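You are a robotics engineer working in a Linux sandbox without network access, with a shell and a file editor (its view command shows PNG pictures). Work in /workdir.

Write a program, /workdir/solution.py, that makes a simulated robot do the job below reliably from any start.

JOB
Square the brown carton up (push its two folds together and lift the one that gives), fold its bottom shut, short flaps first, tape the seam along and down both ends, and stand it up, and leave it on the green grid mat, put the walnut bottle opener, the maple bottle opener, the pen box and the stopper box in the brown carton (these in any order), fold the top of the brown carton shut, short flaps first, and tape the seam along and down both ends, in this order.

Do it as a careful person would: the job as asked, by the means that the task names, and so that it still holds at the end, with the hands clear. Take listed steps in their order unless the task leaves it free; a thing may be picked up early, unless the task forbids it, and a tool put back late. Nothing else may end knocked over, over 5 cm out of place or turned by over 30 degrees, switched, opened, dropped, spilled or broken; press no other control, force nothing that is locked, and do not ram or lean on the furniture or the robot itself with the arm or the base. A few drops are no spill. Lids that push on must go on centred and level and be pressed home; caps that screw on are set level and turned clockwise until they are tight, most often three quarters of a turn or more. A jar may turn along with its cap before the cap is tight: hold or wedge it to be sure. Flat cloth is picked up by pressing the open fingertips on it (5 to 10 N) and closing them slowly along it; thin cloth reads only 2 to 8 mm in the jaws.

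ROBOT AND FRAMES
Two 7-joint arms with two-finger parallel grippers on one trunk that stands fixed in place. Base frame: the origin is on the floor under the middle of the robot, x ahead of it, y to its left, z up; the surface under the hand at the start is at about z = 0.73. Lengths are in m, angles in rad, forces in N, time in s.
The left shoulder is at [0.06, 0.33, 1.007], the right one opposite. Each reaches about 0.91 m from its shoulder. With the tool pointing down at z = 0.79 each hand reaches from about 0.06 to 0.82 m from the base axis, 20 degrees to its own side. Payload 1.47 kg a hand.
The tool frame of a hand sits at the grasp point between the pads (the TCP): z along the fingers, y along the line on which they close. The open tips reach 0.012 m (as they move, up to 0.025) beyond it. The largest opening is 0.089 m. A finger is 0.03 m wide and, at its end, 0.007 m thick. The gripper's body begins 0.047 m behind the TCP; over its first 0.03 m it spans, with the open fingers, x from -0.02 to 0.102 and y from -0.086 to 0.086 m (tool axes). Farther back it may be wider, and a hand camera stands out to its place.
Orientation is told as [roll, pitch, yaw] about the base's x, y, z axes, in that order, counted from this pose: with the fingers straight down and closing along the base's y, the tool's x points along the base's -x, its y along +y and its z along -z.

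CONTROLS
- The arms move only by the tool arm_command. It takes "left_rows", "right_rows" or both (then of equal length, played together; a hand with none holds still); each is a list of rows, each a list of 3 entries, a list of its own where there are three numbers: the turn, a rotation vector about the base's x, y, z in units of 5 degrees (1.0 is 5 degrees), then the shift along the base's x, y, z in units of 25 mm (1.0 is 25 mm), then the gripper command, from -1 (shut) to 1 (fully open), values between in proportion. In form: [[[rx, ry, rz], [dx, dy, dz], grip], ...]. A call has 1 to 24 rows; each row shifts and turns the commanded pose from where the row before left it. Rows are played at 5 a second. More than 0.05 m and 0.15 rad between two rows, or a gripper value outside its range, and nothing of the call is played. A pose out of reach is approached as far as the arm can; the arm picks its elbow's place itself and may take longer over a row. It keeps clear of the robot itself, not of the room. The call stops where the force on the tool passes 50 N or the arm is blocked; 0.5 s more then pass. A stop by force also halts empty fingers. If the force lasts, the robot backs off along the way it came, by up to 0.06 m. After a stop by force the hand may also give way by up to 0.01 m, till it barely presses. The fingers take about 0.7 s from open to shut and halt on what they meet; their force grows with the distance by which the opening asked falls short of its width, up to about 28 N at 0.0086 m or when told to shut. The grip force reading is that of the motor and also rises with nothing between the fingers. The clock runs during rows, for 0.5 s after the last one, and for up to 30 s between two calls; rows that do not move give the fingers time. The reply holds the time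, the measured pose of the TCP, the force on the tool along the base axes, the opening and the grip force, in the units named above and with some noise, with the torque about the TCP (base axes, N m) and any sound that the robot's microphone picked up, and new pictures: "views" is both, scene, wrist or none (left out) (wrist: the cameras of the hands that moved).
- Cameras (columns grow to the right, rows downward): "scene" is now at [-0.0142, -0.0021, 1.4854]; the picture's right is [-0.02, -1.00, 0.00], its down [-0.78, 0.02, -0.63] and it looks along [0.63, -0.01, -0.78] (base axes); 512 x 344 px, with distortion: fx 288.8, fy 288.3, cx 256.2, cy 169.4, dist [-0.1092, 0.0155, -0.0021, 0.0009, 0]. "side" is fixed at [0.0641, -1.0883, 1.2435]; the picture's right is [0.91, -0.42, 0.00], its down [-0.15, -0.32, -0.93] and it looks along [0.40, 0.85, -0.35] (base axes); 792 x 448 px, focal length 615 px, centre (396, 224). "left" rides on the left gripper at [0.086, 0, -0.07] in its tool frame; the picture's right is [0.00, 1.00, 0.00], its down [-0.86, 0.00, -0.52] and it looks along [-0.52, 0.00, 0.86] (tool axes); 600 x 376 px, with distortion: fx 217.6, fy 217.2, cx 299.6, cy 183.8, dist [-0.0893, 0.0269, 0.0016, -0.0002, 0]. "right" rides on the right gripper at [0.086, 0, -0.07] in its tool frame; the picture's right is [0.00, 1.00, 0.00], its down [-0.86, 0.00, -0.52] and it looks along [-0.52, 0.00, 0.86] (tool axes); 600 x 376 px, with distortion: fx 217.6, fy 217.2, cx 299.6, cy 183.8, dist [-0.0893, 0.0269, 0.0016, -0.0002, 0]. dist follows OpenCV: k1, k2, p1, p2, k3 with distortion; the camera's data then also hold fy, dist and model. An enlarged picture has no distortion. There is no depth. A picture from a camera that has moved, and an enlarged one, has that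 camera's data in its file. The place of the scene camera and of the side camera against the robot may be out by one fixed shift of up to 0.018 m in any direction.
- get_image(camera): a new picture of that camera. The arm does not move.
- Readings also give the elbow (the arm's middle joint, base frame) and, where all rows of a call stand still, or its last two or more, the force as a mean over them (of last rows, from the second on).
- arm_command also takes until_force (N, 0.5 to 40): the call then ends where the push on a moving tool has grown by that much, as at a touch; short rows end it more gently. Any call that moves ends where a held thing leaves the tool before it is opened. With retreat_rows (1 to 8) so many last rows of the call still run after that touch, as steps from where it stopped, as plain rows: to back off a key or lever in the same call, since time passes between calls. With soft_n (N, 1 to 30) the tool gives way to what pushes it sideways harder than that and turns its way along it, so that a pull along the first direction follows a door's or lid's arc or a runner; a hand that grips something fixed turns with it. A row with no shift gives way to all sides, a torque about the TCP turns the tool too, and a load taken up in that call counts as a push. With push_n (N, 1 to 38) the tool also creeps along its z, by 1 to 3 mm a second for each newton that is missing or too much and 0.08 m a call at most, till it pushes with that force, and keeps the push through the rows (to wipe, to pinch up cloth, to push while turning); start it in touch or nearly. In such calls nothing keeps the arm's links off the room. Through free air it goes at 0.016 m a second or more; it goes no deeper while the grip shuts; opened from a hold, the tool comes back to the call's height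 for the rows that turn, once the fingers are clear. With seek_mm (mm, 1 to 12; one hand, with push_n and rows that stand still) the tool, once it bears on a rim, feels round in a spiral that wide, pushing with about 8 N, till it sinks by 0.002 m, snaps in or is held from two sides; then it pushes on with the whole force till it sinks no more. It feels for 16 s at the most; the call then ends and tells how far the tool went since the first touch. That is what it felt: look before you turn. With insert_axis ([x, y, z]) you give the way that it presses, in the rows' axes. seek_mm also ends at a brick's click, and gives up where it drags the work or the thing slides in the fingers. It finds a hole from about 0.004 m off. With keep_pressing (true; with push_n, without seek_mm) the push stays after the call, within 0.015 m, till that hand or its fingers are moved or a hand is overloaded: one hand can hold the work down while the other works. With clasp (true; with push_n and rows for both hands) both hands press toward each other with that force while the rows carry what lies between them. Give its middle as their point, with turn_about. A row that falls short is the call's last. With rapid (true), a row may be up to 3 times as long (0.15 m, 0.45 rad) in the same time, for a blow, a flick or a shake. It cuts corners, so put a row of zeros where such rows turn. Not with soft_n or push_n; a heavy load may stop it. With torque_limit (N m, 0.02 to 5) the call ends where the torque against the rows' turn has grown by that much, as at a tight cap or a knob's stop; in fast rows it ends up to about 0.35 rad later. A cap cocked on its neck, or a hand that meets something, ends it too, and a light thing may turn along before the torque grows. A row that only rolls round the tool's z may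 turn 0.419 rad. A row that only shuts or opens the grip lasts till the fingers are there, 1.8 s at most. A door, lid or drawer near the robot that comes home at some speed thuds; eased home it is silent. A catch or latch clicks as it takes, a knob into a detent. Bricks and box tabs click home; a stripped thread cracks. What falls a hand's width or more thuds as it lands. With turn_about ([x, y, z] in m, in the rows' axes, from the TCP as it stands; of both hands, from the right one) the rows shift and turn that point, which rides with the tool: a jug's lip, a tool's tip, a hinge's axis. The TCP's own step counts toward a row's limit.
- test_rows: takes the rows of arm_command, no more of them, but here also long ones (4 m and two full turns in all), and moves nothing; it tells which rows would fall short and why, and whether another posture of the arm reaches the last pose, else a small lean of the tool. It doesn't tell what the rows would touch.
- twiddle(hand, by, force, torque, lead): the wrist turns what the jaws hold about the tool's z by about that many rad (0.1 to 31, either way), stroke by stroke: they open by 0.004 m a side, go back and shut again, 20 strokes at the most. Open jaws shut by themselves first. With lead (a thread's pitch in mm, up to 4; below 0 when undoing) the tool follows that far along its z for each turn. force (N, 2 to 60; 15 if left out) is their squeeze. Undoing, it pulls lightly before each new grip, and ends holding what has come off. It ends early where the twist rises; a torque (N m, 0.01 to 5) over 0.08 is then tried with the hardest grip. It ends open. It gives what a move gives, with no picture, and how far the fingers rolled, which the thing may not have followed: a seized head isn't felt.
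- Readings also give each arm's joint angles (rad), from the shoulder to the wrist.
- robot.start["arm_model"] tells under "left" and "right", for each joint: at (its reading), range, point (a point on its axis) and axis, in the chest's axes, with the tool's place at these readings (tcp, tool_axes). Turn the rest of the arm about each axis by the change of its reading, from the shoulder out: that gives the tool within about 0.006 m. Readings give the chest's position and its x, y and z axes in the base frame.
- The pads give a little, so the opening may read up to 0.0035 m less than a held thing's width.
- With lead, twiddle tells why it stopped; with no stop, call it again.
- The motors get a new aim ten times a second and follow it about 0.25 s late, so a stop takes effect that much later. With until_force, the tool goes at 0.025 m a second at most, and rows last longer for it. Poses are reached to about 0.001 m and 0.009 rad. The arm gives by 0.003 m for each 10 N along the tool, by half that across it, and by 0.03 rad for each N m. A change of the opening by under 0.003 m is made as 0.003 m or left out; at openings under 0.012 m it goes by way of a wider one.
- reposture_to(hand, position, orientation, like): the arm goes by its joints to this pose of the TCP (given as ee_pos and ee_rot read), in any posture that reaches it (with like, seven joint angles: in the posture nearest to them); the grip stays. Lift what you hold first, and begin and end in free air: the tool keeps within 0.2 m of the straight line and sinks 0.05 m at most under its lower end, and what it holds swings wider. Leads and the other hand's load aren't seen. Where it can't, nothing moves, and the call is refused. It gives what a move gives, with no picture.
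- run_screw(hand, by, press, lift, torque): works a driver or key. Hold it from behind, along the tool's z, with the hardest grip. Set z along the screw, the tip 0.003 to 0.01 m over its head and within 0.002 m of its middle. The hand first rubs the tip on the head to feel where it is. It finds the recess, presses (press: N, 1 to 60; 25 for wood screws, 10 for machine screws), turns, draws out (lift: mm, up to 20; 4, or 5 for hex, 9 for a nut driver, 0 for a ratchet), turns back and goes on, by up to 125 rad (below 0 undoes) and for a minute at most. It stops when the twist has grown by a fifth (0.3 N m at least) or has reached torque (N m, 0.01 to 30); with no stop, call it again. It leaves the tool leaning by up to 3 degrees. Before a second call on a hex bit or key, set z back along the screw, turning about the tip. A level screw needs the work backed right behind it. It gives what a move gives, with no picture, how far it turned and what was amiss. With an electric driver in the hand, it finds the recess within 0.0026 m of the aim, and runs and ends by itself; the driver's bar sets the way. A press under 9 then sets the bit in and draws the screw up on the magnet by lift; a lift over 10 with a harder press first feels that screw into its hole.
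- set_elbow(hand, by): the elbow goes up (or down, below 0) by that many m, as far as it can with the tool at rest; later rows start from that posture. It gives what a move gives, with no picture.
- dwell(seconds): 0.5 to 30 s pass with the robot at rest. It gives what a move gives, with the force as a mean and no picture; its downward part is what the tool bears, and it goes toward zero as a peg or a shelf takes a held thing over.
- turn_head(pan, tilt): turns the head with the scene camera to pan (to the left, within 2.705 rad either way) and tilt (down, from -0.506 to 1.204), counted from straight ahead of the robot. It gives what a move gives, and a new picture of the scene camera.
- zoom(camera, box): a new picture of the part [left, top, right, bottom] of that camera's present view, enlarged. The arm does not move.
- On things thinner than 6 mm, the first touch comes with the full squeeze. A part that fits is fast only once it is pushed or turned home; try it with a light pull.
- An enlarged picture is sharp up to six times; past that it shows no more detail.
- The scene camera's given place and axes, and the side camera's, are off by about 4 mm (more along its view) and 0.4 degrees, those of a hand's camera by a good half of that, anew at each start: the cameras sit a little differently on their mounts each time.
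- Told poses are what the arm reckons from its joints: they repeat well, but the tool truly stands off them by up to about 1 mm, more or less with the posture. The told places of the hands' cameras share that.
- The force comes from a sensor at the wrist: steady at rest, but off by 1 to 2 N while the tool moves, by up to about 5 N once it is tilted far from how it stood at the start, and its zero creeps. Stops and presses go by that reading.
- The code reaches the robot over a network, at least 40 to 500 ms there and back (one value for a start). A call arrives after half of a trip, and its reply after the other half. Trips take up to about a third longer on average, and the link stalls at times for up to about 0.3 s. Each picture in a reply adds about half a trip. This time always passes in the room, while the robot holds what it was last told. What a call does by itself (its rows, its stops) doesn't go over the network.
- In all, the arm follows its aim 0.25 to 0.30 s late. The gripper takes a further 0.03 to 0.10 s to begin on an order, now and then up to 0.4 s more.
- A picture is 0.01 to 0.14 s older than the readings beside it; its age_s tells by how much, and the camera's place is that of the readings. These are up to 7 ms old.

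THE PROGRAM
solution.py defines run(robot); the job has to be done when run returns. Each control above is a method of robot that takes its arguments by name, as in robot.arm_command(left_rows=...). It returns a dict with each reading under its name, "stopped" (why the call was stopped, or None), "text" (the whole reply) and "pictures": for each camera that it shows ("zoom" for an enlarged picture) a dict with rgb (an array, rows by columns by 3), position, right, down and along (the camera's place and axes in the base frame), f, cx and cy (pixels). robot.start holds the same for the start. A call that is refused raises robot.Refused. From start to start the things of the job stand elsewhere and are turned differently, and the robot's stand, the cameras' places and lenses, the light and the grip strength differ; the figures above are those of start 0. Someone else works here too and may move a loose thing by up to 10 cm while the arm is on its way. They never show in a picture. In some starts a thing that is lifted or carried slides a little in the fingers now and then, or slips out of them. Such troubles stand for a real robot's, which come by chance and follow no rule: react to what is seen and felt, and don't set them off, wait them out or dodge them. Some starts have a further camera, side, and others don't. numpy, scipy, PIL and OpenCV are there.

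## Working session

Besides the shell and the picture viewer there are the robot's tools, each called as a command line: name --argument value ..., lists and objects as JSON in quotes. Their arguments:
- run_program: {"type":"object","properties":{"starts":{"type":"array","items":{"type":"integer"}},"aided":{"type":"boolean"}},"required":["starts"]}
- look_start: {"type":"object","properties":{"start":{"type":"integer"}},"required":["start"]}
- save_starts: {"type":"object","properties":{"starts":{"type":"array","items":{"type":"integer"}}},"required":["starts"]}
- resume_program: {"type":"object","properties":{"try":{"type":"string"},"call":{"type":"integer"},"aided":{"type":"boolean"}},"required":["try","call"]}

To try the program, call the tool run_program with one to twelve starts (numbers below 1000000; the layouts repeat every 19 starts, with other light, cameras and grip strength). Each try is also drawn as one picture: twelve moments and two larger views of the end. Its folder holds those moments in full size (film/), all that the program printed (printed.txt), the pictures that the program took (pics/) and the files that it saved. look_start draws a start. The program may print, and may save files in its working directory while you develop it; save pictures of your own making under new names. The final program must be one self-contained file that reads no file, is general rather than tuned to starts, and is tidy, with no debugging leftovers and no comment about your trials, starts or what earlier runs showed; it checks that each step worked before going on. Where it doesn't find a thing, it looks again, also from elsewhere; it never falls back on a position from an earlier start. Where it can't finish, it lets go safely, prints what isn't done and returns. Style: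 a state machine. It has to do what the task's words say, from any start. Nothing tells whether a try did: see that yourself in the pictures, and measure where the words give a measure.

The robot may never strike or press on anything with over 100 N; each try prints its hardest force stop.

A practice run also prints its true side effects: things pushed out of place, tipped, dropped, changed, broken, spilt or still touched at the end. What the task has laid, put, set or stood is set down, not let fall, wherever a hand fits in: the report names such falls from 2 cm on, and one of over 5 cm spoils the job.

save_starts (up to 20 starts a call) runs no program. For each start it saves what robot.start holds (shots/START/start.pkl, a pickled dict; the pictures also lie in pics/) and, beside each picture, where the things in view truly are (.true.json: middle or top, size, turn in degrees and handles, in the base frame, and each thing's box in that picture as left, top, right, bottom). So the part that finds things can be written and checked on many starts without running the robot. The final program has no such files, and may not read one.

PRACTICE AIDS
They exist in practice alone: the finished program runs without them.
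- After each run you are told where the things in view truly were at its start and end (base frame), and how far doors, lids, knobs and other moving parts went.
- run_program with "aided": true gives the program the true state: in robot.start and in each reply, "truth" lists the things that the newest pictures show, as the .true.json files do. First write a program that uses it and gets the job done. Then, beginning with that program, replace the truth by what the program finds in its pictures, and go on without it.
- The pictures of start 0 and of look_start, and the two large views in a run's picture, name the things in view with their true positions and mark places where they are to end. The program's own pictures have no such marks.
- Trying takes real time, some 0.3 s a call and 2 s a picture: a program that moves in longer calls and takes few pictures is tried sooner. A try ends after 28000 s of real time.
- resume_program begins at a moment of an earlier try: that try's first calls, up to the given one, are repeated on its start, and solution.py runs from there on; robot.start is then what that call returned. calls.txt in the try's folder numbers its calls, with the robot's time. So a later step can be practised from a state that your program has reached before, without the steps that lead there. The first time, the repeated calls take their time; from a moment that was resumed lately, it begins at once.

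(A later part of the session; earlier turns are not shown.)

run_program --starts '[200,201,202,203,204,205,206,207,208,209,210,211]' --aided true

```text
start 200: the program ran to its end; ended at 858 s after 396 calls; force stops 0; side effects: none; picture: runs/094_start200/film.png
truly, at the start (base frame, m): brown carton middle [0.488, 0.015, 0.732], turned -90.0 degrees; green grid mat top [0.488, -0.06, 0.73], turned -90.0 degrees; walnut bottle opener middle [0.431, 0.193, 0.741], turned 74.0 degrees; brown carton inside top [0.446, 0.015, 0.808], turned -90.0 degrees; maple bottle opener middle [0.408, 0.33, 0.741], turned 25.0 degrees; pen box middle [0.553, 0.255, 0.743], turned -180.0 degrees; stopper box middle [0.658, 0.238, 0.749], turned -25.0 degrees; brown carton back wall middle [0.488, -0.135, 0.741], turned to 178.0 degrees (shut 90.0, open 0.0); brown carton back bottom flap middle [0.402, -0.135, 0.741], turned to 0.0 degrees (shut 90.0, open 0.0); brown carton back top flap middle [0.574, -0.135, 0.741], turned to 0.0 degrees (shut 90.0, open 0.0); brown carton front bottom flap middle [0.402, 0.015, 0.732], turned to 0.0 degrees (shut 90.0, open 0.0); brown carton left wall middle [0.488, 0.05, 0.738], turned to 2.0 degrees (shut 90.0, open 0.0); brown carton left bottom flap middle [0.406, 0.05, 0.738], turned to 0.0 degrees (shut 90.0, open 0.0); brown carton front top flap middle [0.574, 0.015, 0.732], turned to 0.0 degrees (shut 90.0, open 0.0); brown carton left top flap middle [0.57, 0.05, 0.738], turned to 0.0 degrees (shut 90.0, open 0.0); red tape gun middle [0.512, -0.373, 0.759], turned 5.0 degrees
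truly, at the end (base frame, m): brown carton middle [0.591, -0.083, 0.78], turned -78.0 degrees; green grid mat top [0.488, -0.06, 0.73], turned -90.0 degrees; walnut bottle opener middle [0.514, -0.135, 0.77], turned 17.0 degrees; brown carton inside top [0.516, -0.099, 0.738], turned -78.0 degrees; maple bottle opener middle [0.514, -0.137, 0.748], turned 17.0 degrees; pen box middle [0.507, -0.12, 0.793], turned -161.0 degrees; stopper box middle [0.538, -0.043, 0.756], turned -71.0 degrees; red tape gun middle [0.512, -0.371, 0.759], turned 5.0 degrees
truly, parts that move: brown carton back wall turns from 90 (shut) to 0 (open) degrees: 178 at the start, 46 to 178 on the way, 90.2 at the end; brown carton back bottom flap turns from 90 (shut) to 0 (open) degrees: 0 at the start, -12 to 90.3 on the way, 90 at the end; brown carton back top flap turns from 90 (shut) to 0 (open) degrees: 0 at the start, -1.8 to 90.3 on the way, 90.2 at the end; brown carton front bottom flap turns from 90 (shut) to 0 (open) degrees: 0 at the start, 0 to 90.3 on the way, 90 at the end; brown carton left wall turns from 90 (shut) to 0 (open) degrees: 2 at the start, 2 to 134 on the way, 89.8 at the end; brown carton left bottom flap turns from 90 (shut) to 0 (open) degrees: 0 at the start, -0.3 to 92 on the way, 89.7 at the end; brown carton front top flap turns from 90 (shut) to 0 (open) degrees: 0 at the start, -1.5 to 90.3 on the way, 90.2 at the end; brown carton left top flap turns from 90 (shut) to 0 (open) degrees: 0 at the start, -1.3 to 91 on the way, 89.9 at the end
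0:survey 11:find_things 16:make_room 25:make_room 26:square 45:upend 55:overfold 64:short_flaps 73:long_flaps 81:shut 85:take_gun 93:lift_gun !! lift_gun: the tape gun is not in the fingers as it should be
100:review_gun 100:put_gun 109:take_gun 117:lift_gun 122:first_end 142:seam 149:last_end 154:down_end 161:leave_seam 167:put_gun 177:check_tape 185:turn_over 203:seek_good 210:pick 217:stow 229:pick 236:stow 251:pick 255:pick 262:stow 276:pick 283:stow 296:short_flaps 305:long_flaps 313:shut 317:take_gun 325:lift_gun 330:first_end 351:seam 360:last_end 365:down_end 371:leave_seam 376:put_gun 386:check_tape 394:finish !! The job is done.
real 1110

start 201: the program ran to its end; ended at 848 s after 354 calls; force stops 0; side effects: none; picture: runs/094_start201/film.png
truly, at the start (base frame, m): brown carton middle [0.538, 0.015, 0.732], turned -90.0 degrees; green grid mat top [0.538, -0.06, 0.73], turned -90.0 degrees; walnut bottle opener middle [0.473, 0.205, 0.741], turned -90.0 degrees; brown carton inside top [0.496, 0.015, 0.808], turned -90.0 degrees; maple bottle opener middle [0.619, 0.257, 0.741], turned -126.0 degrees; pen box middle [0.458, 0.369, 0.743], turned -96.0 degrees; stopper box middle [0.756, 0.285, 0.749], turned -48.0 degrees; brown carton back bottom flap middle [0.452, -0.135, 0.741], turned to 0.0 degrees (shut 90.0, open 0.0); brown carton right bottom flap middle [0.456, -0.17, 0.734], turned to -0.0 degrees (shut 90.0, open 0.0); brown carton back wall middle [0.538, -0.135, 0.741], turned to 178.0 degrees (shut 90.0, open 0.0); brown carton right wall middle [0.538, -0.17, 0.734], turned to 2.0 degrees (shut 90.0, open 0.0); brown carton front bottom flap middle [0.452, 0.015, 0.732], turned to 0.0 degrees (shut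 90.0, open 0.0); brown carton back top flap middle [0.624, -0.135, 0.741], turned to 0.0 degrees (shut 90.0, open 0.0); brown carton left bottom flap middle [0.456, 0.05, 0.738], turned to 0.0 degrees (shut 90.0, open 0.0); brown carton right top flap middle [0.62, -0.17, 0.734], turned to -0.0 degrees (shut 90.0, open 0.0); brown carton left wall middle [0.538, 0.05, 0.738], turned to 2.0 degrees (shut 90.0, open 0.0)
truly, at the end (base frame, m): brown carton middle [0.62, -0.083, 0.78], turned -77.0 degrees; green grid mat top [0.538, -0.06, 0.73], turned -90.0 degrees; walnut bottle opener middle [0.544, -0.14, 0.77], turned -160.0 degrees; brown carton inside top [0.545, -0.099, 0.738], turned -77.0 degrees; maple bottle opener middle [0.544, -0.141, 0.748], turned -157.0 degrees; pen box middle [0.537, -0.125, 0.794], turned -160.0 degrees; stopper box middle [0.569, -0.043, 0.756], turned 110.0 degrees
truly, parts that move: brown carton back bottom flap turns from 90 (shut) to 0 (open) degrees: 0 at the start, -14.3 to 90.3 on the way, 90 at the end; brown carton right bottom flap turns from 90 (shut) to 0 (open) degrees: -0 at the start, -0.3 to 91.7 on the way, 89.7 at the end; brown carton back wall turns from 90 (shut) to 0 (open) degrees: 178 at the start, 45.6 to 178 on the way, 90.3 at the end; brown carton right wall turns from 90 (shut) to 0 (open) degrees: 2 at the start, 2 to 134.4 on the way, 89.7 at the end; brown carton front bottom flap turns from 90 (shut) to 0 (open) degrees: 0 at the start, 0 to 90.3 on the way, 90 at the end; brown carton back top flap turns from 90 (shut) to 0 (open) degrees: 0 at the start, -2 to 90.3 on the way, 90.2 at the end; brown carton left bottom flap turns from 90 (shut) to 0 (open) degrees: 0 at the start, -0.8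 to 91.5 on the way, 89.7 at the end; brown carton right top flap turns from 90 (shut) to 0 (open) degrees: -0 at the start, -0 to 90 on the way, 89.9 at the end
0:survey 12:find_things 17:make_room 18:square 37:upend 47:overfold 56:short_flaps 65:long_flaps 73:shut 78:take_gun 86:lift_gun 91:first_end 112:seam 119:last_end 124:down_end 129:leave_seam 134:put_gun 144:check_tape 152:turn_over 168:seek_good 175:pick 182:stow 194:pick 201:stow 214:pick 221:stow 235:pick 242:stow 255:short_flaps 264:long_flaps 272:shut 276:take_gun 284:lift_gun 289:first_end 309:seam 319:last_end 323:down_end 329:leave_seam 334:put_gun 344:check_tape 352:finish !! The job is done.
real 972

start 202: the program ran to its end; ended at 910 s after 372 calls; force stops 0; side effects: none; picture: runs/094_start202/film.png
truly, at the start (base frame, m): brown carton middle [0.538, -0.185, 0.732], turned -90.0 degrees; green grid mat top [0.538, -0.26, 0.73], turned -90.0 degrees; walnut bottle opener middle [0.473, 0.005, 0.741], turned -90.0 degrees; brown carton inside top [0.496, -0.185, 0.808], turned -90.0 degrees; maple bottle opener middle [0.477, 0.143, 0.741], turned 144.0 degrees; pen box middle [0.603, 0.055, 0.743], turned -180.0 degrees; stopper box middle [0.738, 0.028, 0.749], turned -173.0 degrees; brown carton back bottom flap middle [0.452, -0.335, 0.741], turned to 0.0 degrees (shut 90.0, open 0.0); brown carton right bottom flap middle [0.456, -0.37, 0.734], turned to -0.0 degrees (shut 90.0, open 0.0); brown carton back wall middle [0.538, -0.335, 0.741], turned to 178.0 degrees (shut 90.0, open 0.0); brown carton right wall middle [0.538, -0.37, 0.734], turned to 2.0 degrees (shut 90.0, open 0.0); brown carton left wall middle [0.538, -0.15, 0.738], turned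 to 2.0 degrees (shut 90.0, open 0.0); brown carton front bottom flap middle [0.452, -0.185, 0.732], turned to 0.0 degrees (shut 90.0, open 0.0); brown carton left bottom flap middle [0.456, -0.15, 0.738], turned to 0.0 degrees (shut 90.0, open 0.0); brown carton left top flap middle [0.62, -0.15, 0.738], turned to 0.0 degrees (shut 90.0, open 0.0); brown carton back top flap middle [0.624, -0.335, 0.741], turned to 0.0 degrees (shut 90.0, open 0.0)
truly, at the end (base frame, m): brown carton middle [0.621, -0.153, 0.78], turned -78.0 degrees; green grid mat top [0.538, -0.26, 0.73], turned -90.0 degrees; walnut bottle opener middle [0.543, -0.206, 0.77], turned -160.0 degrees; brown carton inside top [0.545, -0.169, 0.738], turned -78.0 degrees; maple bottle opener middle [0.544, -0.209, 0.748], turned 21.0 degrees; pen box middle [0.537, -0.191, 0.793], turned -161.0 degrees; stopper box middle [0.563, -0.114, 0.756], turned 108.0 degrees; red tape gun middle [0.56, -0.573, 0.759], turned 5.0 degrees; catcher bottom middle [0.588, 0.577, 0.762], turned -90.0 degrees; notched catcher side middle [0.588, 0.625, 0.766], turned -90.0 degrees; notched catcher side middle [0.588, 0.673, 0.766], turned -90.0 degrees
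truly, parts that move: brown carton back bottom flap turns from 90 (shut) to 0 (open) degrees: 0 at the start, -14.4 to 90.3 on the way, 90 at the end; brown carton right bottom flap turns from 90 (shut) to 0 (open) degrees: -0 at the start, -0.1 to 91.1 on the way, 89.7 at the end; brown carton back wall turns from 90 (shut) to 0 (open) degrees: 178 at the start, 45 to 178 on the way, 90.3 at the end; brown carton right wall turns from 90 (shut) to 0 (open) degrees: 2 at the start, 2 to 135 on the way, 89.7 at the end; brown carton left wall turns from 90 (shut) to 0 (open) degrees: 2 at the start, 2 to 135 on the way, 89.7 at the end; brown carton front bottom flap turns from 90 (shut) to 0 (open) degrees: 0 at the start, 0 to 90.3 on the way, 90 at the end; brown carton left bottom flap turns from 90 (shut) to 0 (open) degrees: 0 at the start, 0 to 90.7 on the way, 89.7 at the end; brown carton left top flap turns from 90 (shut) to 0 (open) degrees: 0 at the start, -1.4 to 91.7 on the way, 89.9 at the end
0:survey 11:find_things 16:make_room 17:square 36:upend 45:overfold 54:short_flaps 63:long_flaps 71:shut 76:take_gun 84:lift_gun 89:first_end 110:seam 119:last_end 124:down_end 131:leave_seam 136:put_gun 146:check_tape 154:turn_over 170:seek_good 177:pick 184:stow 196:pick 203:fetch 209:pick 216:stow 229:pick 236:stow 252:pick 259:stow 272:short_flaps 281:long_flaps 289:shut 294:take_gun 302:lift_gun 307:first_end 328:seam 336:last_end 341:down_end 347:leave_seam 352:put_gun 362:check_tape 370:finish !! The job is done.
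real 1072

start 203: the program ran to its end; ended at 974 s after 366 calls; force stops 0; side effects: none; picture: runs/094_start203/film.png
truly, at the start (base frame, m): brown carton middle [0.569, -0.078, 0.732], turned -110.0 degrees; green grid mat top [0.588, -0.11, 0.73], turned -90.0 degrees; walnut bottle opener middle [0.505, 0.165, 0.741], turned -121.0 degrees; brown carton inside top [0.529, -0.064, 0.808], turned -110.0 degrees; maple bottle opener middle [0.491, 0.307, 0.741], turned 119.0 degrees; pen box middle [0.669, 0.28, 0.743], turned -5.0 degrees; stopper box middle [0.789, 0.199, 0.749], turned 59.0 degrees; brown carton back bottom flap middle [0.436, -0.19, 0.741], turned to 0.0 degrees (shut 90.0, open 0.0); brown carton front bottom flap middle [0.488, -0.049, 0.732], turned to 0.0 degrees (shut 90.0, open 0.0); brown carton left bottom flap middle [0.503, -0.017, 0.738], turned to 0.0 degrees (shut 90.0, open 0.0); brown carton back wall middle [0.518, -0.219, 0.741], turned to 178.0 degrees (shut 90.0, open 0.0); brown carton right bottom flap middle [0.428, -0.224, 0.734], turned to -0.0 degrees (shut 90.0, open 0.0); brown carton left wall middle [0.581, -0.045, 0.738], turned to 2.0 degrees (shut 90.0, open 0.0); brown carton back top flap middle [0.599, -0.248, 0.741], turned to 0.0 degrees (shut 90.0, open 0.0); brown carton front top flap middle [0.65, -0.108, 0.732], turned to 0.0 degrees (shut 90.0, open 0.0); brown carton left top flap middle [0.658, -0.073, 0.738], turned to 0.0 degrees (shut 90.0, open 0.0)
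truly, at the end (base frame, m): brown carton middle [0.615, -0.133, 0.78], turned -77.0 degrees; green grid mat top [0.588, -0.11, 0.73], turned -90.0 degrees; walnut bottle opener middle [0.538, -0.185, 0.77], turned -160.0 degrees; brown carton inside top [0.54, -0.15, 0.738], turned -77.0 degrees; maple bottle opener middle [0.534, -0.191, 0.748], turned 17.0 degrees; pen box middle [0.53, -0.169, 0.793], turned -159.0 degrees; stopper box middle [0.556, -0.094, 0.756], turned -72.0 degrees
truly, parts that move: brown carton back bottom flap turns from 90 (shut) to 0 (open) degrees: 0 at the start, -14.6 to 90.3 on the way, 90 at the end; brown carton front bottom flap turns from 90 (shut) to 0 (open) degrees: 0 at the start, 0 to 90.3 on the way, 90 at the end; brown carton left bottom flap turns from 90 (shut) to 0 (open) degrees: 0 at the start, -0.2 to 92.3 on the way, 89.7 at the end; brown carton back wall turns from 90 (shut) to 0 (open) degrees: 178 at the start, 45 to 178 on the way, 90.2 at the end; brown carton right bottom flap turns from 90 (shut) to 0 (open) degrees: -0 at the start, -0.4 to 92 on the way, 89.7 at the end; brown carton left wall turns from 90 (shut) to 0 (open) degrees: 2 at the start, 2 to 135 on the way, 89.8 at the end; brown carton back top flap turns from 90 (shut) to 0 (open) degrees: 0 at the start, -2.4 to 90.3 on the way, 90.2 at the end; brown carton front top flap turns from 90 (shut) to 0 (open) degrees: 0 at the start, -1.4 to 90.3 on the way, 90.2 at the end
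0:survey 11:find_things 16:make_room 17:square 36:upend 46:overfold 54:short_flaps 63:long_flaps 71:shut 76:take_gun 84:lift_gun 89:first_end 108:seam 115:last_end 120:down_end 126:leave_seam 131:put_gun 141:check_tape 149:turn_over 165:seek_good 172:pick 179:stow 196:pick 203:fetch 209:pick 216:stow 229:pick 236:stow 248:pick 255:stow 268:short_flaps 277:long_flaps 285:shut 290:take_gun 298:lift_gun 303:first_end 321:seam 329:last_end 334:down_end 341:leave_seam 346:put_gun 356:check_tape 364:finish !! The job is done.
real 1069

start 204: the program ran to its end; ended at 860 s after 374 calls; force stops 0; side effects: none; picture: runs/094_start204/film.png
truly, at the start (base frame, m): brown carton middle [0.586, -0.155, 0.732], turned -87.0 degrees; green grid mat top [0.538, -0.21, 0.73], turned -90.0 degrees; walnut bottle opener middle [0.539, 0.045, 0.741], turned -98.0 degrees; brown carton inside top [0.544, -0.156, 0.808], turned -87.0 degrees; maple bottle opener middle [0.526, 0.178, 0.741], turned 73.0 degrees; pen box middle [0.702, 0.049, 0.743], turned -106.0 degrees; stopper box middle [0.723, 0.208, 0.749], turned 49.0 degrees; brown carton left bottom flap middle [0.502, -0.123, 0.738], turned to 0.0 degrees (shut 90.0, open 0.0); brown carton front bottom flap middle [0.5, -0.158, 0.732], turned to 0.0 degrees (shut 90.0, open 0.0); brown carton back bottom flap middle [0.506, -0.308, 0.741], turned to 0.0 degrees (shut 90.0, open 0.0); brown carton left wall middle [0.584, -0.119, 0.738], turned to 2.0 degrees (shut 90.0, open 0.0); brown carton right bottom flap middle [0.512, -0.343, 0.734], turned to -0.0 degrees (shut 90.0, open 0.0); brown carton back wall middle [0.592, -0.304, 0.741], turned to 178.0 degrees (shut 90.0, open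 0.0); brown carton left top flap middle [0.667, -0.116, 0.738], turned to 0.0 degrees (shut 90.0, open 0.0); brown carton front top flap middle [0.672, -0.151, 0.732], turned to 0.0 degrees (shut 90.0, open 0.0); brown carton back top flap middle [0.679, -0.3, 0.741], turned to 0.0 degrees (shut 90.0, open 0.0)
truly, at the end (base frame, m): brown carton middle [0.627, -0.13, 0.78], turned -78.0 degrees; green grid mat top [0.538, -0.21, 0.73], turned -90.0 degrees; walnut bottle opener middle [0.549, -0.187, 0.77], turned -159.0 degrees; brown carton inside top [0.552, -0.146, 0.738], turned -78.0 degrees; maple bottle opener middle [0.551, -0.191, 0.748], turned 22.0 degrees; pen box middle [0.546, -0.174, 0.794], turned -161.0 degrees; stopper box middle [0.569, -0.094, 0.756], turned 112.0 degrees; catcher bottom middle [0.588, 0.627, 0.762], turned -90.0 degrees; red tape gun middle [0.575, -0.495, 0.759], turned 30.0 degrees; notched catcher side middle [0.588, 0.675, 0.766], turned -90.0 degrees
truly, parts that move: brown carton left bottom flap turns from 90 (shut) to 0 (open) degrees: 0 at the start, -0.5 to 91.5 on the way, 89.7 at the end; brown carton front bottom flap turns from 90 (shut) to 0 (open) degrees: 0 at the start, 0 to 90.3 on the way, 90 at the end; brown carton back bottom flap turns from 90 (shut) to 0 (open) degrees: 0 at the start, -13.5 to 90.3 on the way, 90 at the end; brown carton left wall turns from 90 (shut) to 0 (open) degrees: 2 at the start, 2 to 134 on the way, 89.8 at the end; brown carton right bottom flap turns from 90 (shut) to 0 (open) degrees: -0 at the start, -0.5 to 92.1 on the way, 89.7 at the end; brown carton back wall turns from 90 (shut) to 0 (open) degrees: 178 at the start, 46 to 178 on the way, 90.2 at the end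; brown carton left top flap turns from 90 (shut) to 0 (open) degrees: 0 at the start, -1.4 to 92.6 on the way, 89.9 at the end; brown carton front top flap turns from 90 (shut) to 0 (open) degrees: 0 at the start, -1.6 to 90.3 on the way, 90.3 at the end
0:survey 11:find_things 16:make_room 26:make_room 27:square 46:upend 55:overfold 63:short_flaps 72:long_flaps 80:shut 85:take_gun 93:lift_gun 98:first_end 117:seam 124:last_end 129:down_end 135:leave_seam 140:put_gun 150:check_tape 158:turn_over 174:seek_good 181:pick 188:stow 200:pick 207:stow 220:pick 227:stow 239:pick !! pick: the left hand did not get hold of the pen box
246:review_goods 246:review_carton 251:seek_good 258:pick 265:stow 278:short_flaps 287:long_flaps 295:shut 299:take_gun 307:lift_gun 312:first_end 331:seam 339:last_end 344:down_end 349:leave_seam 354:put_gun 364:check_tape 372:finish !! The job is done.
real 983

start 205: the program ran to its end; ended at 892 s after 384 calls; force stops 0; side effects: none; picture: runs/094_start205/film.png
truly, at the start (base frame, m): brown carton middle [0.588, -0.135, 0.732], turned -90.0 degrees; green grid mat top [0.588, -0.21, 0.73], turned -90.0 degrees; walnut bottle opener middle [0.578, 0.137, 0.741], turned -4.0 degrees; brown carton inside top [0.546, -0.135, 0.808], turned -90.0 degrees; maple bottle opener middle [0.493, 0.168, 0.741], turned -161.0 degrees; pen box middle [0.653, 0.105, 0.743], turned -180.0 degrees; stopper box middle [0.766, 0.155, 0.749], turned -45.0 degrees; brown carton back bottom flap middle [0.502, -0.285, 0.741], turned to 0.0 degrees (shut 90.0, open 0.0); brown carton right bottom flap middle [0.506, -0.32, 0.734], turned to -0.0 degrees (shut 90.0, open 0.0); brown carton front bottom flap middle [0.502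, -0.135, 0.732], turned to 0.0 degrees (shut 90.0, open 0.0); brown carton back wall middle [0.588, -0.285, 0.741], turned to 178.0 degrees (shut 90.0, open 0.0); brown carton left bottom flap middle [0.506, -0.1, 0.738], turned to 0.0 degrees (shut 90.0, open 0.0); brown carton right wall middle [0.588, -0.32, 0.734], turned to 2.0 degrees (shut 90.0, open 0.0); brown carton left wall middle [0.588, -0.1, 0.738], turned to 2.0 degrees (shut 90.0, open 0.0); brown carton back top flap middle [0.674, -0.285, 0.741], turned to 0.0 degrees (shut 90.0, open 0.0); brown carton right top flap middle [0.67, -0.32, 0.734], turned to -0.0 degrees (shut 90.0, open 0.0)
truly, at the end (base frame, m): brown carton middle [0.626, -0.132, 0.78], turned -78.0 degrees; green grid mat top [0.588, -0.21, 0.73], turned -90.0 degrees; walnut bottle opener middle [0.546, -0.181, 0.77], turned 15.0 degrees; brown carton inside top [0.551, -0.148, 0.738], turned -78.0 degrees; maple bottle opener middle [0.549, -0.188, 0.748], turned -160.0 degrees; pen box middle [0.543, -0.17, 0.793], turned -160.0 degrees; stopper box middle [0.575, -0.091, 0.756], turned -71.0 degrees
truly, parts that move: brown carton back bottom flap turns from 90 (shut) to 0 (open) degrees: 0 at the start, -13.9 to 90.3 on the way, 90 at the end; brown carton right bottom flap turns from 90 (shut) to 0 (open) degrees: -0 at the start, -0.6 to 91.2 on the way, 89.7 at the end; brown carton front bottom flap turns from 90 (shut) to 0 (open) degrees: 0 at the start, 0 to 90.3 on the way, 90 at the end; brown carton back wall turns from 90 (shut) to 0 (open) degrees: 178 at the start, 45.4 to 178 on the way, 90.3 at the end; brown carton left bottom flap turns from 90 (shut) to 0 (open) degrees: 0 at the start, -0.4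 to 90.7 on the way, 89.7 at the end; brown carton right wall turns from 90 (shut) to 0 (open) degrees: 2 at the start, 2 to 134.6 on the way, 89.7 at the end; brown carton left wall turns from 90 (shut) to 0 (open) degrees: 2 at the start, 2 to 134.6 on the way, 89.7 at the end; brown carton back top flap turns from 90 (shut) to 0 (open) degrees: 0 at the start, -1.8 to 90.3 on the way, 90.2 at the end
0:survey 11:find_things 16:make_room 17:square 36:upend 46:overfold 54:short_flaps 63:long_flaps 71:shut 76:take_gun 84:lift_gun 89:first_end 109:seam 115:last_end 120:down_end 126:leave_seam 131:put_gun 141:check_tape 149:turn_over 165:seek_good 172:pick 179:stow 191:pick 198:fetch 204:pick 211:stow 224:pick 231:stow !! stow: the walnut bottle opener slipped out of the left hand
233:review_goods 233:review_carton 238:seek_good 245:pick 252:stow 264:pick 271:stow 284:short_flaps 293:long_flaps 301:shut 306:take_gun 314:lift_gun 319:first_end 339:seam 349:last_end 354:down_end 359:leave_seam 364:put_gun 374:check_tape 382:finish !! The job is done.
real 1012

start 206: the program ran to its end; ended at 935 s after 388 calls; force stops 0; side effects: none; picture: runs/094_start206/film.png
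truly, at the start (base frame, m): brown carton middle [0.514, -0.198, 0.732], turned -82.0 degrees; green grid mat top [0.538, -0.16, 0.73], turned -90.0 degrees; walnut bottle opener middle [0.45, 0.081, 0.741], turned -125.0 degrees; brown carton inside top [0.472, -0.203, 0.808], turned -82.0 degrees; maple bottle opener middle [0.536, 0.315, 0.741], turned 5.0 degrees; pen box middle [0.73, 0.128, 0.743], turned -8.0 degrees; stopper box middle [0.844, 0.06, 0.749], turned 179.0 degrees; brown carton back bottom flap middle [0.448, -0.357, 0.741], turned to 0.0 degrees (shut 90.0, open 0.0); brown carton back wall middle [0.533, -0.346, 0.741], turned to 178.0 degrees (shut 90.0, open 0.0); brown carton front bottom flap middle [0.428, -0.209, 0.732], turned to 0.0 degrees (shut 90.0, open 0.0); brown carton right bottom flap middle [0.456, -0.392, 0.734], turned to -0.0 degrees (shut 90.0, open 0.0); brown carton right wall middle [0.538, -0.381, 0.734], turned to 2.0 degrees (shut 90.0, open 0.0); brown carton left bottom flap middle [0.427, -0.174, 0.738], turned to 0.0 degrees (shut 90.0, open 0.0); brown carton left wall middle [0.509, -0.163, 0.738], turned to 2.0 degrees (shut 90.0, open 0.0); brown carton back top flap middle [0.619, -0.335, 0.741], turned to 0.0 degrees (shut 90.0, open 0.0); brown carton front top flap middle [0.599, -0.186, 0.732], turned to 0.0 degrees (shut 90.0, open 0.0)
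truly, at the end (base frame, m): brown carton middle [0.62, -0.133, 0.78], turned -78.0 degrees; green grid mat top [0.538, -0.16, 0.73], turned -90.0 degrees; walnut bottle opener middle [0.542, -0.187, 0.77], turned -161.0 degrees; brown carton inside top [0.545, -0.15, 0.738], turned -78.0 degrees; maple bottle opener middle [0.541, -0.191, 0.748], turned 19.0 degrees; pen box middle [0.537, -0.171, 0.793], turned 20.0 degrees; stopper box middle [0.562, -0.095, 0.756], turned 107.0 degrees; red tape gun middle [0.559, -0.504, 0.759], turned -16.0 degrees
truly, parts that move: brown carton back bottom flap turns from 90 (shut) to 0 (open) degrees: 0 at the start, -14.2 to 90.3 on the way, 90 at the end; brown carton back wall turns from 90 (shut) to 0 (open) degrees: 178 at the start, 45 to 178 on the way, 90.3 at the end; brown carton front bottom flap turns from 90 (shut) to 0 (open) degrees: 0 at the start, 0 to 90.3 on the way, 90 at the end; brown carton right bottom flap turns from 90 (shut) to 0 (open) degrees: -0 at the start, -0.2 to 90.8 on the way, 89.7 at the end; brown carton right wall turns from 90 (shut) to 0 (open) degrees: 2 at the start, 2 to 135 on the way, 89.7 at the end; brown carton left bottom flap turns from 90 (shut) to 0 (open) degrees: 0 at the start, -0.3 to 90.8 on the way, 89.7 at the end; brown carton left wall turns from 90 (shut) to 0 (open) degrees: 2 at the start, 2 to 135 on the way, 89.7 at the end; brown carton back top flap turns from 90 (shut) to 0 (open) degrees: 0 at the start, -1.7 to 90.3 on the way, 90.2 at the end
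0:survey 11:find_things 16:make_room 25:make_room 26:square 45:upend 55:overfold 63:short_flaps 72:long_flaps 80:shut 85:take_gun 93:lift_gun 98:first_end 119:seam 126:last_end 131:down_end 137:leave_seam 142:put_gun 152:check_tape 160:turn_over 176:seek_good 183:pick 190:stow 202:pick 209:fetch 216:pick 223:stow 236:pick 243:stow 255:pick 262:stow 275:short_flaps 284:long_flaps 292:shut 297:take_gun 305:lift_gun 310:first_end 330:seam 338:last_end 342:down_end 347:leave_seam 352:put_gun !! put_gun: the tape gun slipped out of the right hand
356:review_gun 360:take_gun 369:put_gun 378:check_tape 386:finish !! The job is done.
real 1115

start 207: the program ran to its end; ended at 917 s after 351 calls; force stops 0; side effects: none; picture: runs/094_start207/film.png
truly, at the start (base frame, m): brown carton middle [0.558, -0.138, 0.732], turned -100.0 degrees; green grid mat top [0.538, -0.21, 0.73], turned -90.0 degrees; walnut bottle opener middle [0.436, 0.069, 0.741], turned -105.0 degrees; brown carton inside top [0.516, -0.13, 0.808], turned -100.0 degrees; maple bottle opener middle [0.436, 0.166, 0.741], turned -80.0 degrees; pen box middle [0.614, 0.157, 0.743], turned 104.0 degrees; stopper box middle [0.677, 0.031, 0.749], turned -78.0 degrees; brown carton back bottom flap middle [0.447, -0.27, 0.741], turned to 0.0 degrees (shut 90.0, open 0.0); brown carton left bottom flap middle [0.483, -0.089, 0.738], turned to 0.0 degrees (shut 90.0, open 0.0); brown carton right bottom flap middle [0.444, -0.306, 0.734], turned to -0.0 degrees (shut 90.0, open 0.0); brown carton front bottom flap middle [0.473, -0.123, 0.732], turned to 0.0 degrees (shut 90.0, open 0.0); brown carton back wall middle [0.532, -0.285, 0.741], turned to 178.0 degrees (shut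 90.0, open 0.0); brown carton left wall middle [0.564, -0.103, 0.738], turned to 2.0 degrees (shut 90.0, open 0.0); brown carton left top flap middle [0.645, -0.117, 0.738], turned to 0.0 degrees (shut 90.0, open 0.0); brown carton back top flap middle [0.617, -0.3, 0.741], turned to 0.0 degrees (shut 90.0, open 0.0); brown carton front top flap middle [0.643, -0.153, 0.732], turned to 0.0 degrees (shut 90.0, open 0.0)
truly, at the end (base frame, m): brown carton middle [0.616, -0.15, 0.78], turned -78.0 degrees; green grid mat top [0.538, -0.21, 0.73], turned -90.0 degrees; walnut bottle opener middle [0.539, -0.207, 0.77], turned -161.0 degrees; brown carton inside top [0.541, -0.166, 0.738], turned -78.0 degrees; maple bottle opener middle [0.539, -0.209, 0.748], turned -159.0 degrees; pen box middle [0.533, -0.192, 0.794], turned 19.0 degrees; stopper box middle [0.563, -0.109, 0.756], turned 110.0 degrees; red tape gun middle [0.559, -0.522, 0.759], turned 5.0 degrees; catcher bottom middle [0.588, 0.627, 0.762], turned -90.0 degrees
truly, parts that move: brown carton back bottom flap turns from 90 (shut) to 0 (open) degrees: 0 at the start, -13.2 to 90.3 on the way, 90 at the end; brown carton left bottom flap turns from 90 (shut) to 0 (open) degrees: 0 at the start, 0 to 91.6 on the way, 89.7 at the end; brown carton right bottom flap turns from 90 (shut) to 0 (open) degrees: -0 at the start, -0.1 to 91.9 on the way, 89.7 at the end; brown carton front bottom flap turns from 90 (shut) to 0 (open) degrees: 0 at the start, 0 to 90.3 on the way, 90 at the end; brown carton back wall turns from 90 (shut) to 0 (open) degrees: 178 at the start, 45 to 178 on the way, 90.3 at the end; brown carton left wall turns from 90 (shut) to 0 (open) degrees: 2 at the start, 2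 to 135 on the way, 89.7 at the end; brown carton left top flap turns from 90 (shut) to 0 (open) degrees: 0 at the start, -1.4 to 90.5 on the way, 89.9 at the end; brown carton back top flap turns from 90 (shut) to 0 (open) degrees: 0 at the start, -2.1 to 90.3 on the way, 90.2 at the end
0:survey 11:find_things 16:make_room 17:square 36:upend 45:overfold 54:short_flaps 63:long_flaps 71:shut 76:take_gun 84:lift_gun 89:first_end 110:seam 116:last_end 120:down_end 126:leave_seam 131:put_gun 141:check_tape 149:turn_over 165:seek_good 172:pick 179:stow 191:pick 198:stow 211:pick 218:stow 232:pick 239:stow 252:short_flaps 261:long_flaps 269:shut 274:take_gun 282:lift_gun 287:first_end 306:seam 316:last_end 320:down_end 325:leave_seam 331:put_gun 341:check_tape 349:finish !! The job is done.
real 1078

start 208: the program ran to its end; ended at 854 s after 390 calls; force stops 0; side effects: none; picture: runs/094_start208/film.png
truly, at the start (base frame, m): brown carton middle [0.569, -0.18, 0.732], turned -88.0 degrees; green grid mat top [0.638, -0.16, 0.73], turned -90.0 degrees; walnut bottle opener middle [0.507, 0.111, 0.741], turned -171.0 degrees; brown carton inside top [0.527, -0.182, 0.808], turned -88.0 degrees; maple bottle opener middle [0.622, 0.179, 0.741], turned 17.0 degrees; pen box middle [0.778, 0.112, 0.743], turned 176.0 degrees; stopper box middle [0.52, 0.267, 0.749], turned -86.0 degrees; brown carton front bottom flap middle [0.483, -0.184, 0.732], turned to 0.0 degrees (shut 90.0, open 0.0); brown carton left bottom flap middle [0.486, -0.149, 0.738], turned to 0.0 degrees (shut 90.0, open 0.0); brown carton back bottom flap middle [0.49, -0.334, 0.741], turned to 0.0 degrees (shut 90.0, open 0.0); brown carton right bottom flap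 middle [0.495, -0.369, 0.734], turned to -0.0 degrees (shut 90.0, open 0.0); brown carton left wall middle [0.568, -0.145, 0.738], turned to 2.0 degrees (shut 90.0, open 0.0); brown carton back wall middle [0.576, -0.33, 0.741], turned to 178.0 degrees (shut 90.0, open 0.0); brown carton right wall middle [0.577, -0.365, 0.734], turned to 2.0 degrees (shut 90.0, open 0.0); brown carton left top flap middle [0.65, -0.142, 0.738], turned to 0.0 degrees (shut 90.0, open 0.0); brown carton front top flap middle [0.656, -0.177, 0.732], turned to 0.0 degrees (shut 90.0, open 0.0)
truly, at the end (base frame, m): brown carton middle [0.663, -0.133, 0.78], turned -77.0 degrees; green grid mat top [0.638, -0.16, 0.73], turned -90.0 degrees; walnut bottle opener middle [0.587, -0.192, 0.77], turned -159.0 degrees; brown carton inside top [0.588, -0.15, 0.738], turned -77.0 degrees; maple bottle opener middle [0.588, -0.192, 0.748], turned 20.0 degrees; pen box middle [0.582, -0.179, 0.794], turned -160.0 degrees; stopper box middle [0.605, -0.094, 0.756], turned -72.0 degrees
truly, parts that move: brown carton front bottom flap turns from 90 (shut) to 0 (open) degrees: 0 at the start, 0 to 90.3 on the way, 90 at the end; brown carton left bottom flap turns from 90 (shut) to 0 (open) degrees: 0 at the start, -0.6 to 90.9 on the way, 89.7 at the end; brown carton back bottom flap turns from 90 (shut) to 0 (open) degrees: 0 at the start, -12.4 to 90.3 on the way, 90 at the end; brown carton right bottom flap turns from 90 (shut) to 0 (open) degrees: -0 at the start, -1 to 91.4 on the way, 89.7 at the end; brown carton left wall turns from 90 (shut) to 0 (open) degrees: 2 at the start, 2 to 134.2 on the way, 89.8 at the end; brown carton back wall turns from 90 (shut) to 0 (open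) degrees: 178 at the start, 45.8 to 178 on the way, 90.2 at the end; brown carton right wall turns from 90 (shut) to 0 (open) degrees: 2 at the start, 2 to 134.2 on the way, 89.8 at the end; brown carton left top flap turns from 90 (shut) to 0 (open) degrees: 0 at the start, -1.4 to 90.6 on the way, 89.9 at the end
0:survey 11:find_things 16:make_room 17:square 36:upend 46:overfold 55:short_flaps 64:long_flaps 72:shut 77:take_gun 85:lift_gun 90:first_end 111:seam 119:last_end 124:down_end 130:leave_seam 136:put_gun 146:check_tape 154:turn_over 170:seek_good 177:pick 184:stow 196:pick 203:stow 216:pick 223:stow 237:pick 244:fetch 252:pick !! pick: a hand met something on its way
258:review_goods 258:review_carton 263:seek_good 270:pick 277:stow 290:short_flaps 299:long_flaps 307:shut 312:take_gun 320:lift_gun 325:first_end 346:seam 354:last_end 359:down_end 365:leave_seam 370:put_gun 380:check_tape 388:finish !! The job is done.
real 1021

start 209: the program ran to its end; ended at 873 s after 350 calls; force stops 0; side effects: none; picture: runs/094_start209/film.png
truly, at the start (base frame, m): brown carton middle [0.532, -0.108, 0.732], turned -69.0 degrees; green grid mat top [0.588, -0.16, 0.73], turned -90.0 degrees; walnut bottle opener middle [0.511, 0.105, 0.741], turned 102.0 degrees; brown carton inside top [0.493, -0.123, 0.808], turned -69.0 degrees; maple bottle opener middle [0.489, 0.262, 0.741], turned -11.0 degrees; pen box middle [0.639, 0.276, 0.743], turned 44.0 degrees; stopper box middle [0.688, 0.111, 0.749], turned 45.0 degrees; brown carton left bottom flap middle [0.443, -0.105, 0.738], turned to 0.0 degrees (shut 90.0, open 0.0); brown carton front bottom flap middle [0.452, -0.139, 0.732], turned to 0.0 degrees (shut 90.0,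 open 0.0); brown carton back bottom flap middle [0.506, -0.279, 0.741], turned to 0.0 degrees (shut 90.0, open 0.0); brown carton left wall middle [0.52, -0.075, 0.738], turned to 2.0 degrees (shut 90.0, open 0.0); brown carton back wall middle [0.586, -0.247, 0.741], turned to 178.0 degrees (shut 90.0, open 0.0); brown carton right bottom flap middle [0.522, -0.31, 0.734], turned to -0.0 degrees (shut 90.0, open 0.0); brown carton left top flap middle [0.596, -0.045, 0.738], turned to 0.0 degrees (shut 90.0, open 0.0); brown carton right wall middle [0.599, -0.28, 0.734], turned to 2.0 degrees (shut 90.0, open 0.0); brown carton front top flap middle [0.613, -0.076, 0.732], turned to 0.0 degrees (shut 90.0, open 0.0)
truly, at the end (base frame, m): brown carton middle [0.621, -0.13, 0.78], turned -77.0 degrees; green grid mat top [0.588, -0.16, 0.73], turned -90.0 degrees; walnut bottle opener middle [0.542, -0.185, 0.77], turned 16.0 degrees; brown carton inside top [0.546, -0.147, 0.738], turned -77.0 degrees; maple bottle opener middle [0.544, -0.188, 0.748], turned -159.0 degrees; pen box middle [0.537, -0.166, 0.793], turned 20.0 degrees; stopper box middle [0.563, -0.093, 0.756], turned -72.0 degrees
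truly, parts that move: brown carton left bottom flap turns from 90 (shut) to 0 (open) degrees: 0 at the start, -0.1 to 91 on the way, 89.7 at the end; brown carton front bottom flap turns from 90 (shut) to 0 (open) degrees: 0 at the start, 0 to 90.3 on the way, 90 at the end; brown carton back bottom flap turns from 90 (shut) to 0 (open) degrees: 0 at the start, -13.5 to 90.3 on the way, 90 at the end; brown carton left wall turns from 90 (shut) to 0 (open) degrees: 2 at the start, 2 to 135 on the way, 89.8 at the end; brown carton back wall turns from 90 (shut) to 0 (open) degrees: 178 at the start, 45 to 178 on the way, 90.2 at the end; brown carton right bottom flap turns from 90 (shut) to 0 (open) degrees: -0 at the start, -0.2 to 90.9 on the way, 89.7 at the end; brown carton left top flap turns from 90 (shut) to 0 (open) degrees: 0 at the start, -1.4 to 91.8 on the way, 89.9 at the end; brown carton right wall turns from 90 (shut) to 0 (open) degrees: 2 at the start, 2 to 135 on the way, 89.8 at the end
0:survey 11:find_things 16:make_room 17:square 36:upend 45:overfold 53:short_flaps 62:long_flaps 70:shut 75:take_gun 83:lift_gun 88:first_end 108:seam 114:last_end 119:down_end 125:leave_seam 130:put_gun 140:check_tape 148:turn_over 164:seek_good 171:pick 178:stow 190:pick 197:stow 210:pick 217:stow 229:pick 236:stow 249:short_flaps 258:long_flaps 266:shut 270:take_gun 278:lift_gun 283:first_end 303:seam 313:last_end 318:down_end 324:leave_seam 330:put_gun 340:check_tape 348:finish !! The job is done.
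real 1054

start 210: the program ran to its end; ended at 814 s after 348 calls; force stops 0; side effects: none; picture: runs/094_start210/film.png
truly, at the start (base frame, m): brown carton middle [0.494, -0.11, 0.732], turned -74.0 degrees; green grid mat top [0.538, -0.21, 0.73], turned -90.0 degrees; walnut bottle opener middle [0.477, 0.09, 0.741], turned -67.0 degrees; brown carton inside top [0.453, -0.121, 0.808], turned -74.0 degrees; maple bottle opener middle [0.51, 0.238, 0.741], turned 153.0 degrees; pen box middle [0.648, 0.09, 0.743], turned 175.0 degrees; stopper box middle [0.744, 0.119, 0.749], turned -105.0 degrees; brown carton back bottom flap middle [0.452, -0.278, 0.741], turned to 0.0 degrees (shut 90.0, open 0.0); brown carton front bottom flap middle [0.411, -0.134, 0.732], turned to 0.0 degrees (shut 90.0, open 0.0); brown carton left bottom flap middle [0.405, -0.099, 0.738], turned to 0.0 degrees (shut 90.0, open 0.0); brown carton left wall middle [0.484, -0.076, 0.738], turned to 2.0 degrees (shut 90.0, open 0.0); brown carton left top flap middle [0.564, -0.054, 0.738], turned to 0.0 degrees (shut 90.0, open 0.0); brown carton back wall middle [0.535, -0.254, 0.741], turned to 178.0 degrees (shut 90.0, open 0.0); brown carton right bottom flap middle [0.465, -0.31, 0.734], turned to -0.0 degrees (shut 90.0, open 0.0); brown carton right wall middle [0.544, -0.288, 0.734], turned to 2.0 degrees (shut 90.0, open 0.0); brown carton front top flap middle [0.577, -0.086, 0.732], turned to 0.0 degrees (shut 90.0, open 0.0)
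truly, at the end (base frame, m): brown carton middle [0.614, -0.13, 0.78], turned -75.0 degrees; green grid mat top [0.538, -0.21, 0.73], turned -90.0 degrees; walnut bottle opener middle [0.541, -0.195, 0.77], turned -159.0 degrees; brown carton inside top [0.54, -0.149, 0.738], turned -75.0 degrees; maple bottle opener middle [0.537, -0.191, 0.748], turned 22.0 degrees; pen box middle [0.533, -0.177, 0.794], turned -158.0 degrees; stopper box middle [0.554, -0.091, 0.756], turned 110.0 degrees; catcher bottom middle [0.588, 0.627, 0.762], turned -90.0 degrees
truly, parts that move: brown carton back bottom flap turns from 90 (shut) to 0 (open) degrees: 0 at the start, -14.5 to 90.3 on the way, 90 at the end; brown carton front bottom flap turns from 90 (shut) to 0 (open) degrees: 0 at the start, 0 to 90.3 on the way, 90 at the end; brown carton left bottom flap turns from 90 (shut) to 0 (open) degrees: 0 at the start, 0 to 91.3 on the way, 89.7 at the end; brown carton left wall turns from 90 (shut) to 0 (open) degrees: 2 at the start, 2 to 135 on the way, 89.8 at the end; brown carton left top flap turns from 90 (shut) to 0 (open) degrees: 0 at the start, -1.4 to 92.2 on the way, 89.9 at the end; brown carton back wall turns from 90 (shut) to 0 (open) degrees: 178 at the start, 45 to 178 on the way, 90.2 at the end; brown carton right bottom flap turns from 90 (shut) to 0 (open) degrees: -0 at the start, -0.4 to 91.2 on the way, 89.7 at the end; brown carton right wall turns from 90 (shut) to 0 (open) degrees: 2 at the start, 2 to 135 on the way, 89.8 at the end
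0:survey 11:find_things 16:make_room 17:square 36:upend 45:overfold 53:short_flaps 62:long_flaps 70:shut 75:take_gun 83:lift_gun 88:first_end 108:seam 114:last_end 119:down_end 125:leave_seam 130:put_gun 140:check_tape 148:turn_over 164:seek_good 171:pick 178:stow 190:pick 197:stow 210:pick 217:stow 229:pick 236:stow 249:short_flaps 258:long_flaps 266:shut 270:take_gun 278:lift_gun 283:first_end 303:seam 311:last_end 316:down_end 322:leave_seam 328:put_gun 338:check_tape 346:finish !! The job is done.
real 1004

start 211: the program ran to its end; ended at 887 s after 376 calls; force stops 0; side effects: none; picture: runs/094_start211/film.png
truly, at the start (base frame, m): brown carton middle [0.638, -0.185, 0.732], turned -90.0 degrees; green grid mat top [0.638, -0.26, 0.73], turned -90.0 degrees; walnut bottle opener middle [0.573, 0.005, 0.741], turned -90.0 degrees; brown carton inside top [0.596, -0.185, 0.808], turned -90.0 degrees; maple bottle opener middle [0.601, 0.136, 0.741], turned 178.0 degrees; pen box middle [0.745, 0.128, 0.743], turned 96.0 degrees; stopper box middle [0.705, -0.003, 0.749], turned 33.0 degrees; brown carton back bottom flap middle [0.552, -0.335, 0.741], turned to 0.0 degrees (shut 90.0, open 0.0); brown carton front bottom flap middle [0.552, -0.185, 0.732], turned to 0.0 degrees (shut 90.0, open 0.0); brown carton left bottom flap middle [0.556, -0.15, 0.738], turned to 0.0 degrees (shut 90.0, open 0.0); brown carton right bottom flap middle [0.556, -0.37, 0.734], turned to -0.0 degrees (shut 90.0, open 0.0); brown carton back wall middle [0.638, -0.335, 0.741], turned to 178.0 degrees (shut 90.0, open 0.0); brown carton left wall middle [0.638, -0.15, 0.738], turned to 2.0 degrees (shut 90.0, open 0.0); brown carton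 right wall middle [0.638, -0.37, 0.734], turned to 2.0 degrees (shut 90.0, open 0.0); brown carton back top flap middle [0.724, -0.335, 0.741], turned to 0.0 degrees (shut 90.0, open 0.0); brown carton front top flap middle [0.724, -0.185, 0.732], turned to 0.0 degrees (shut 90.0, open 0.0)
truly, at the end (base frame, m): brown carton middle [0.663, -0.177, 0.78], turned -79.0 degrees; green grid mat top [0.638, -0.26, 0.73], turned -90.0 degrees; walnut bottle opener middle [0.585, -0.234, 0.77], turned -161.0 degrees; brown carton inside top [0.587, -0.192, 0.738], turned -79.0 degrees; maple bottle opener middle [0.585, -0.235, 0.748], turned -159.0 degrees; pen box middle [0.579, -0.219, 0.794], turned 18.0 degrees; stopper box middle [0.607, -0.137, 0.756], turned -73.0 degrees
truly, parts that move: brown carton back bottom flap turns from 90 (shut) to 0 (open) degrees: 0 at the start, -13.1 to 90.3 on the way, 90 at the end; brown carton front bottom flap turns from 90 (shut) to 0 (open) degrees: 0 at the start, 0 to 90.3 on the way, 90 at the end; brown carton left bottom flap turns from 90 (shut) to 0 (open) degrees: 0 at the start, -0.2 to 91 on the way, 89.7 at the end; brown carton right bottom flap turns from 90 (shut) to 0 (open) degrees: -0 at the start, -0.7 to 90.8 on the way, 89.7 at the end; brown carton back wall turns from 90 (shut) to 0 (open) degrees: 178 at the start, 45 to 178 on the way, 90.1 at the end; brown carton left wall turns from 90 (shut) to 0 (open) degrees: 2 at the start, 2 to 135 on the way, 89.9 at the end; brown carton right wall turns from 90 (shut) to 0 (open) degrees: 2 at the start, 2 to 135 on the way, 89.9 at the end; brown carton back top flap turns from 90 (shut) to 0 (open) degrees: 0 at the start, -2.2 to 90.3 on the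 way, 90.1 at the end
0:survey 11:find_things 16:make_room 25:make_room 26:square 45:upend 54:overfold 63:short_flaps 72:long_flaps 80:shut 85:take_gun 93:lift_gun 98:first_end 118:seam 126:last_end 131:down_end 136:leave_seam 141:put_gun 151:check_tape 159:turn_over 175:seek_good 182:pick 189:stow 201:pick 208:fetch 214:pick 221:stow 234:pick 241:stow 255:pick 262:stow 275:short_flaps 284:long_flaps 292:shut 297:take_gun 305:lift_gun 310:first_end 329:seam 340:last_end 346:down_end 351:leave_seam 356:put_gun 366:check_tape 374:finish !! The job is done.
real 1060
```

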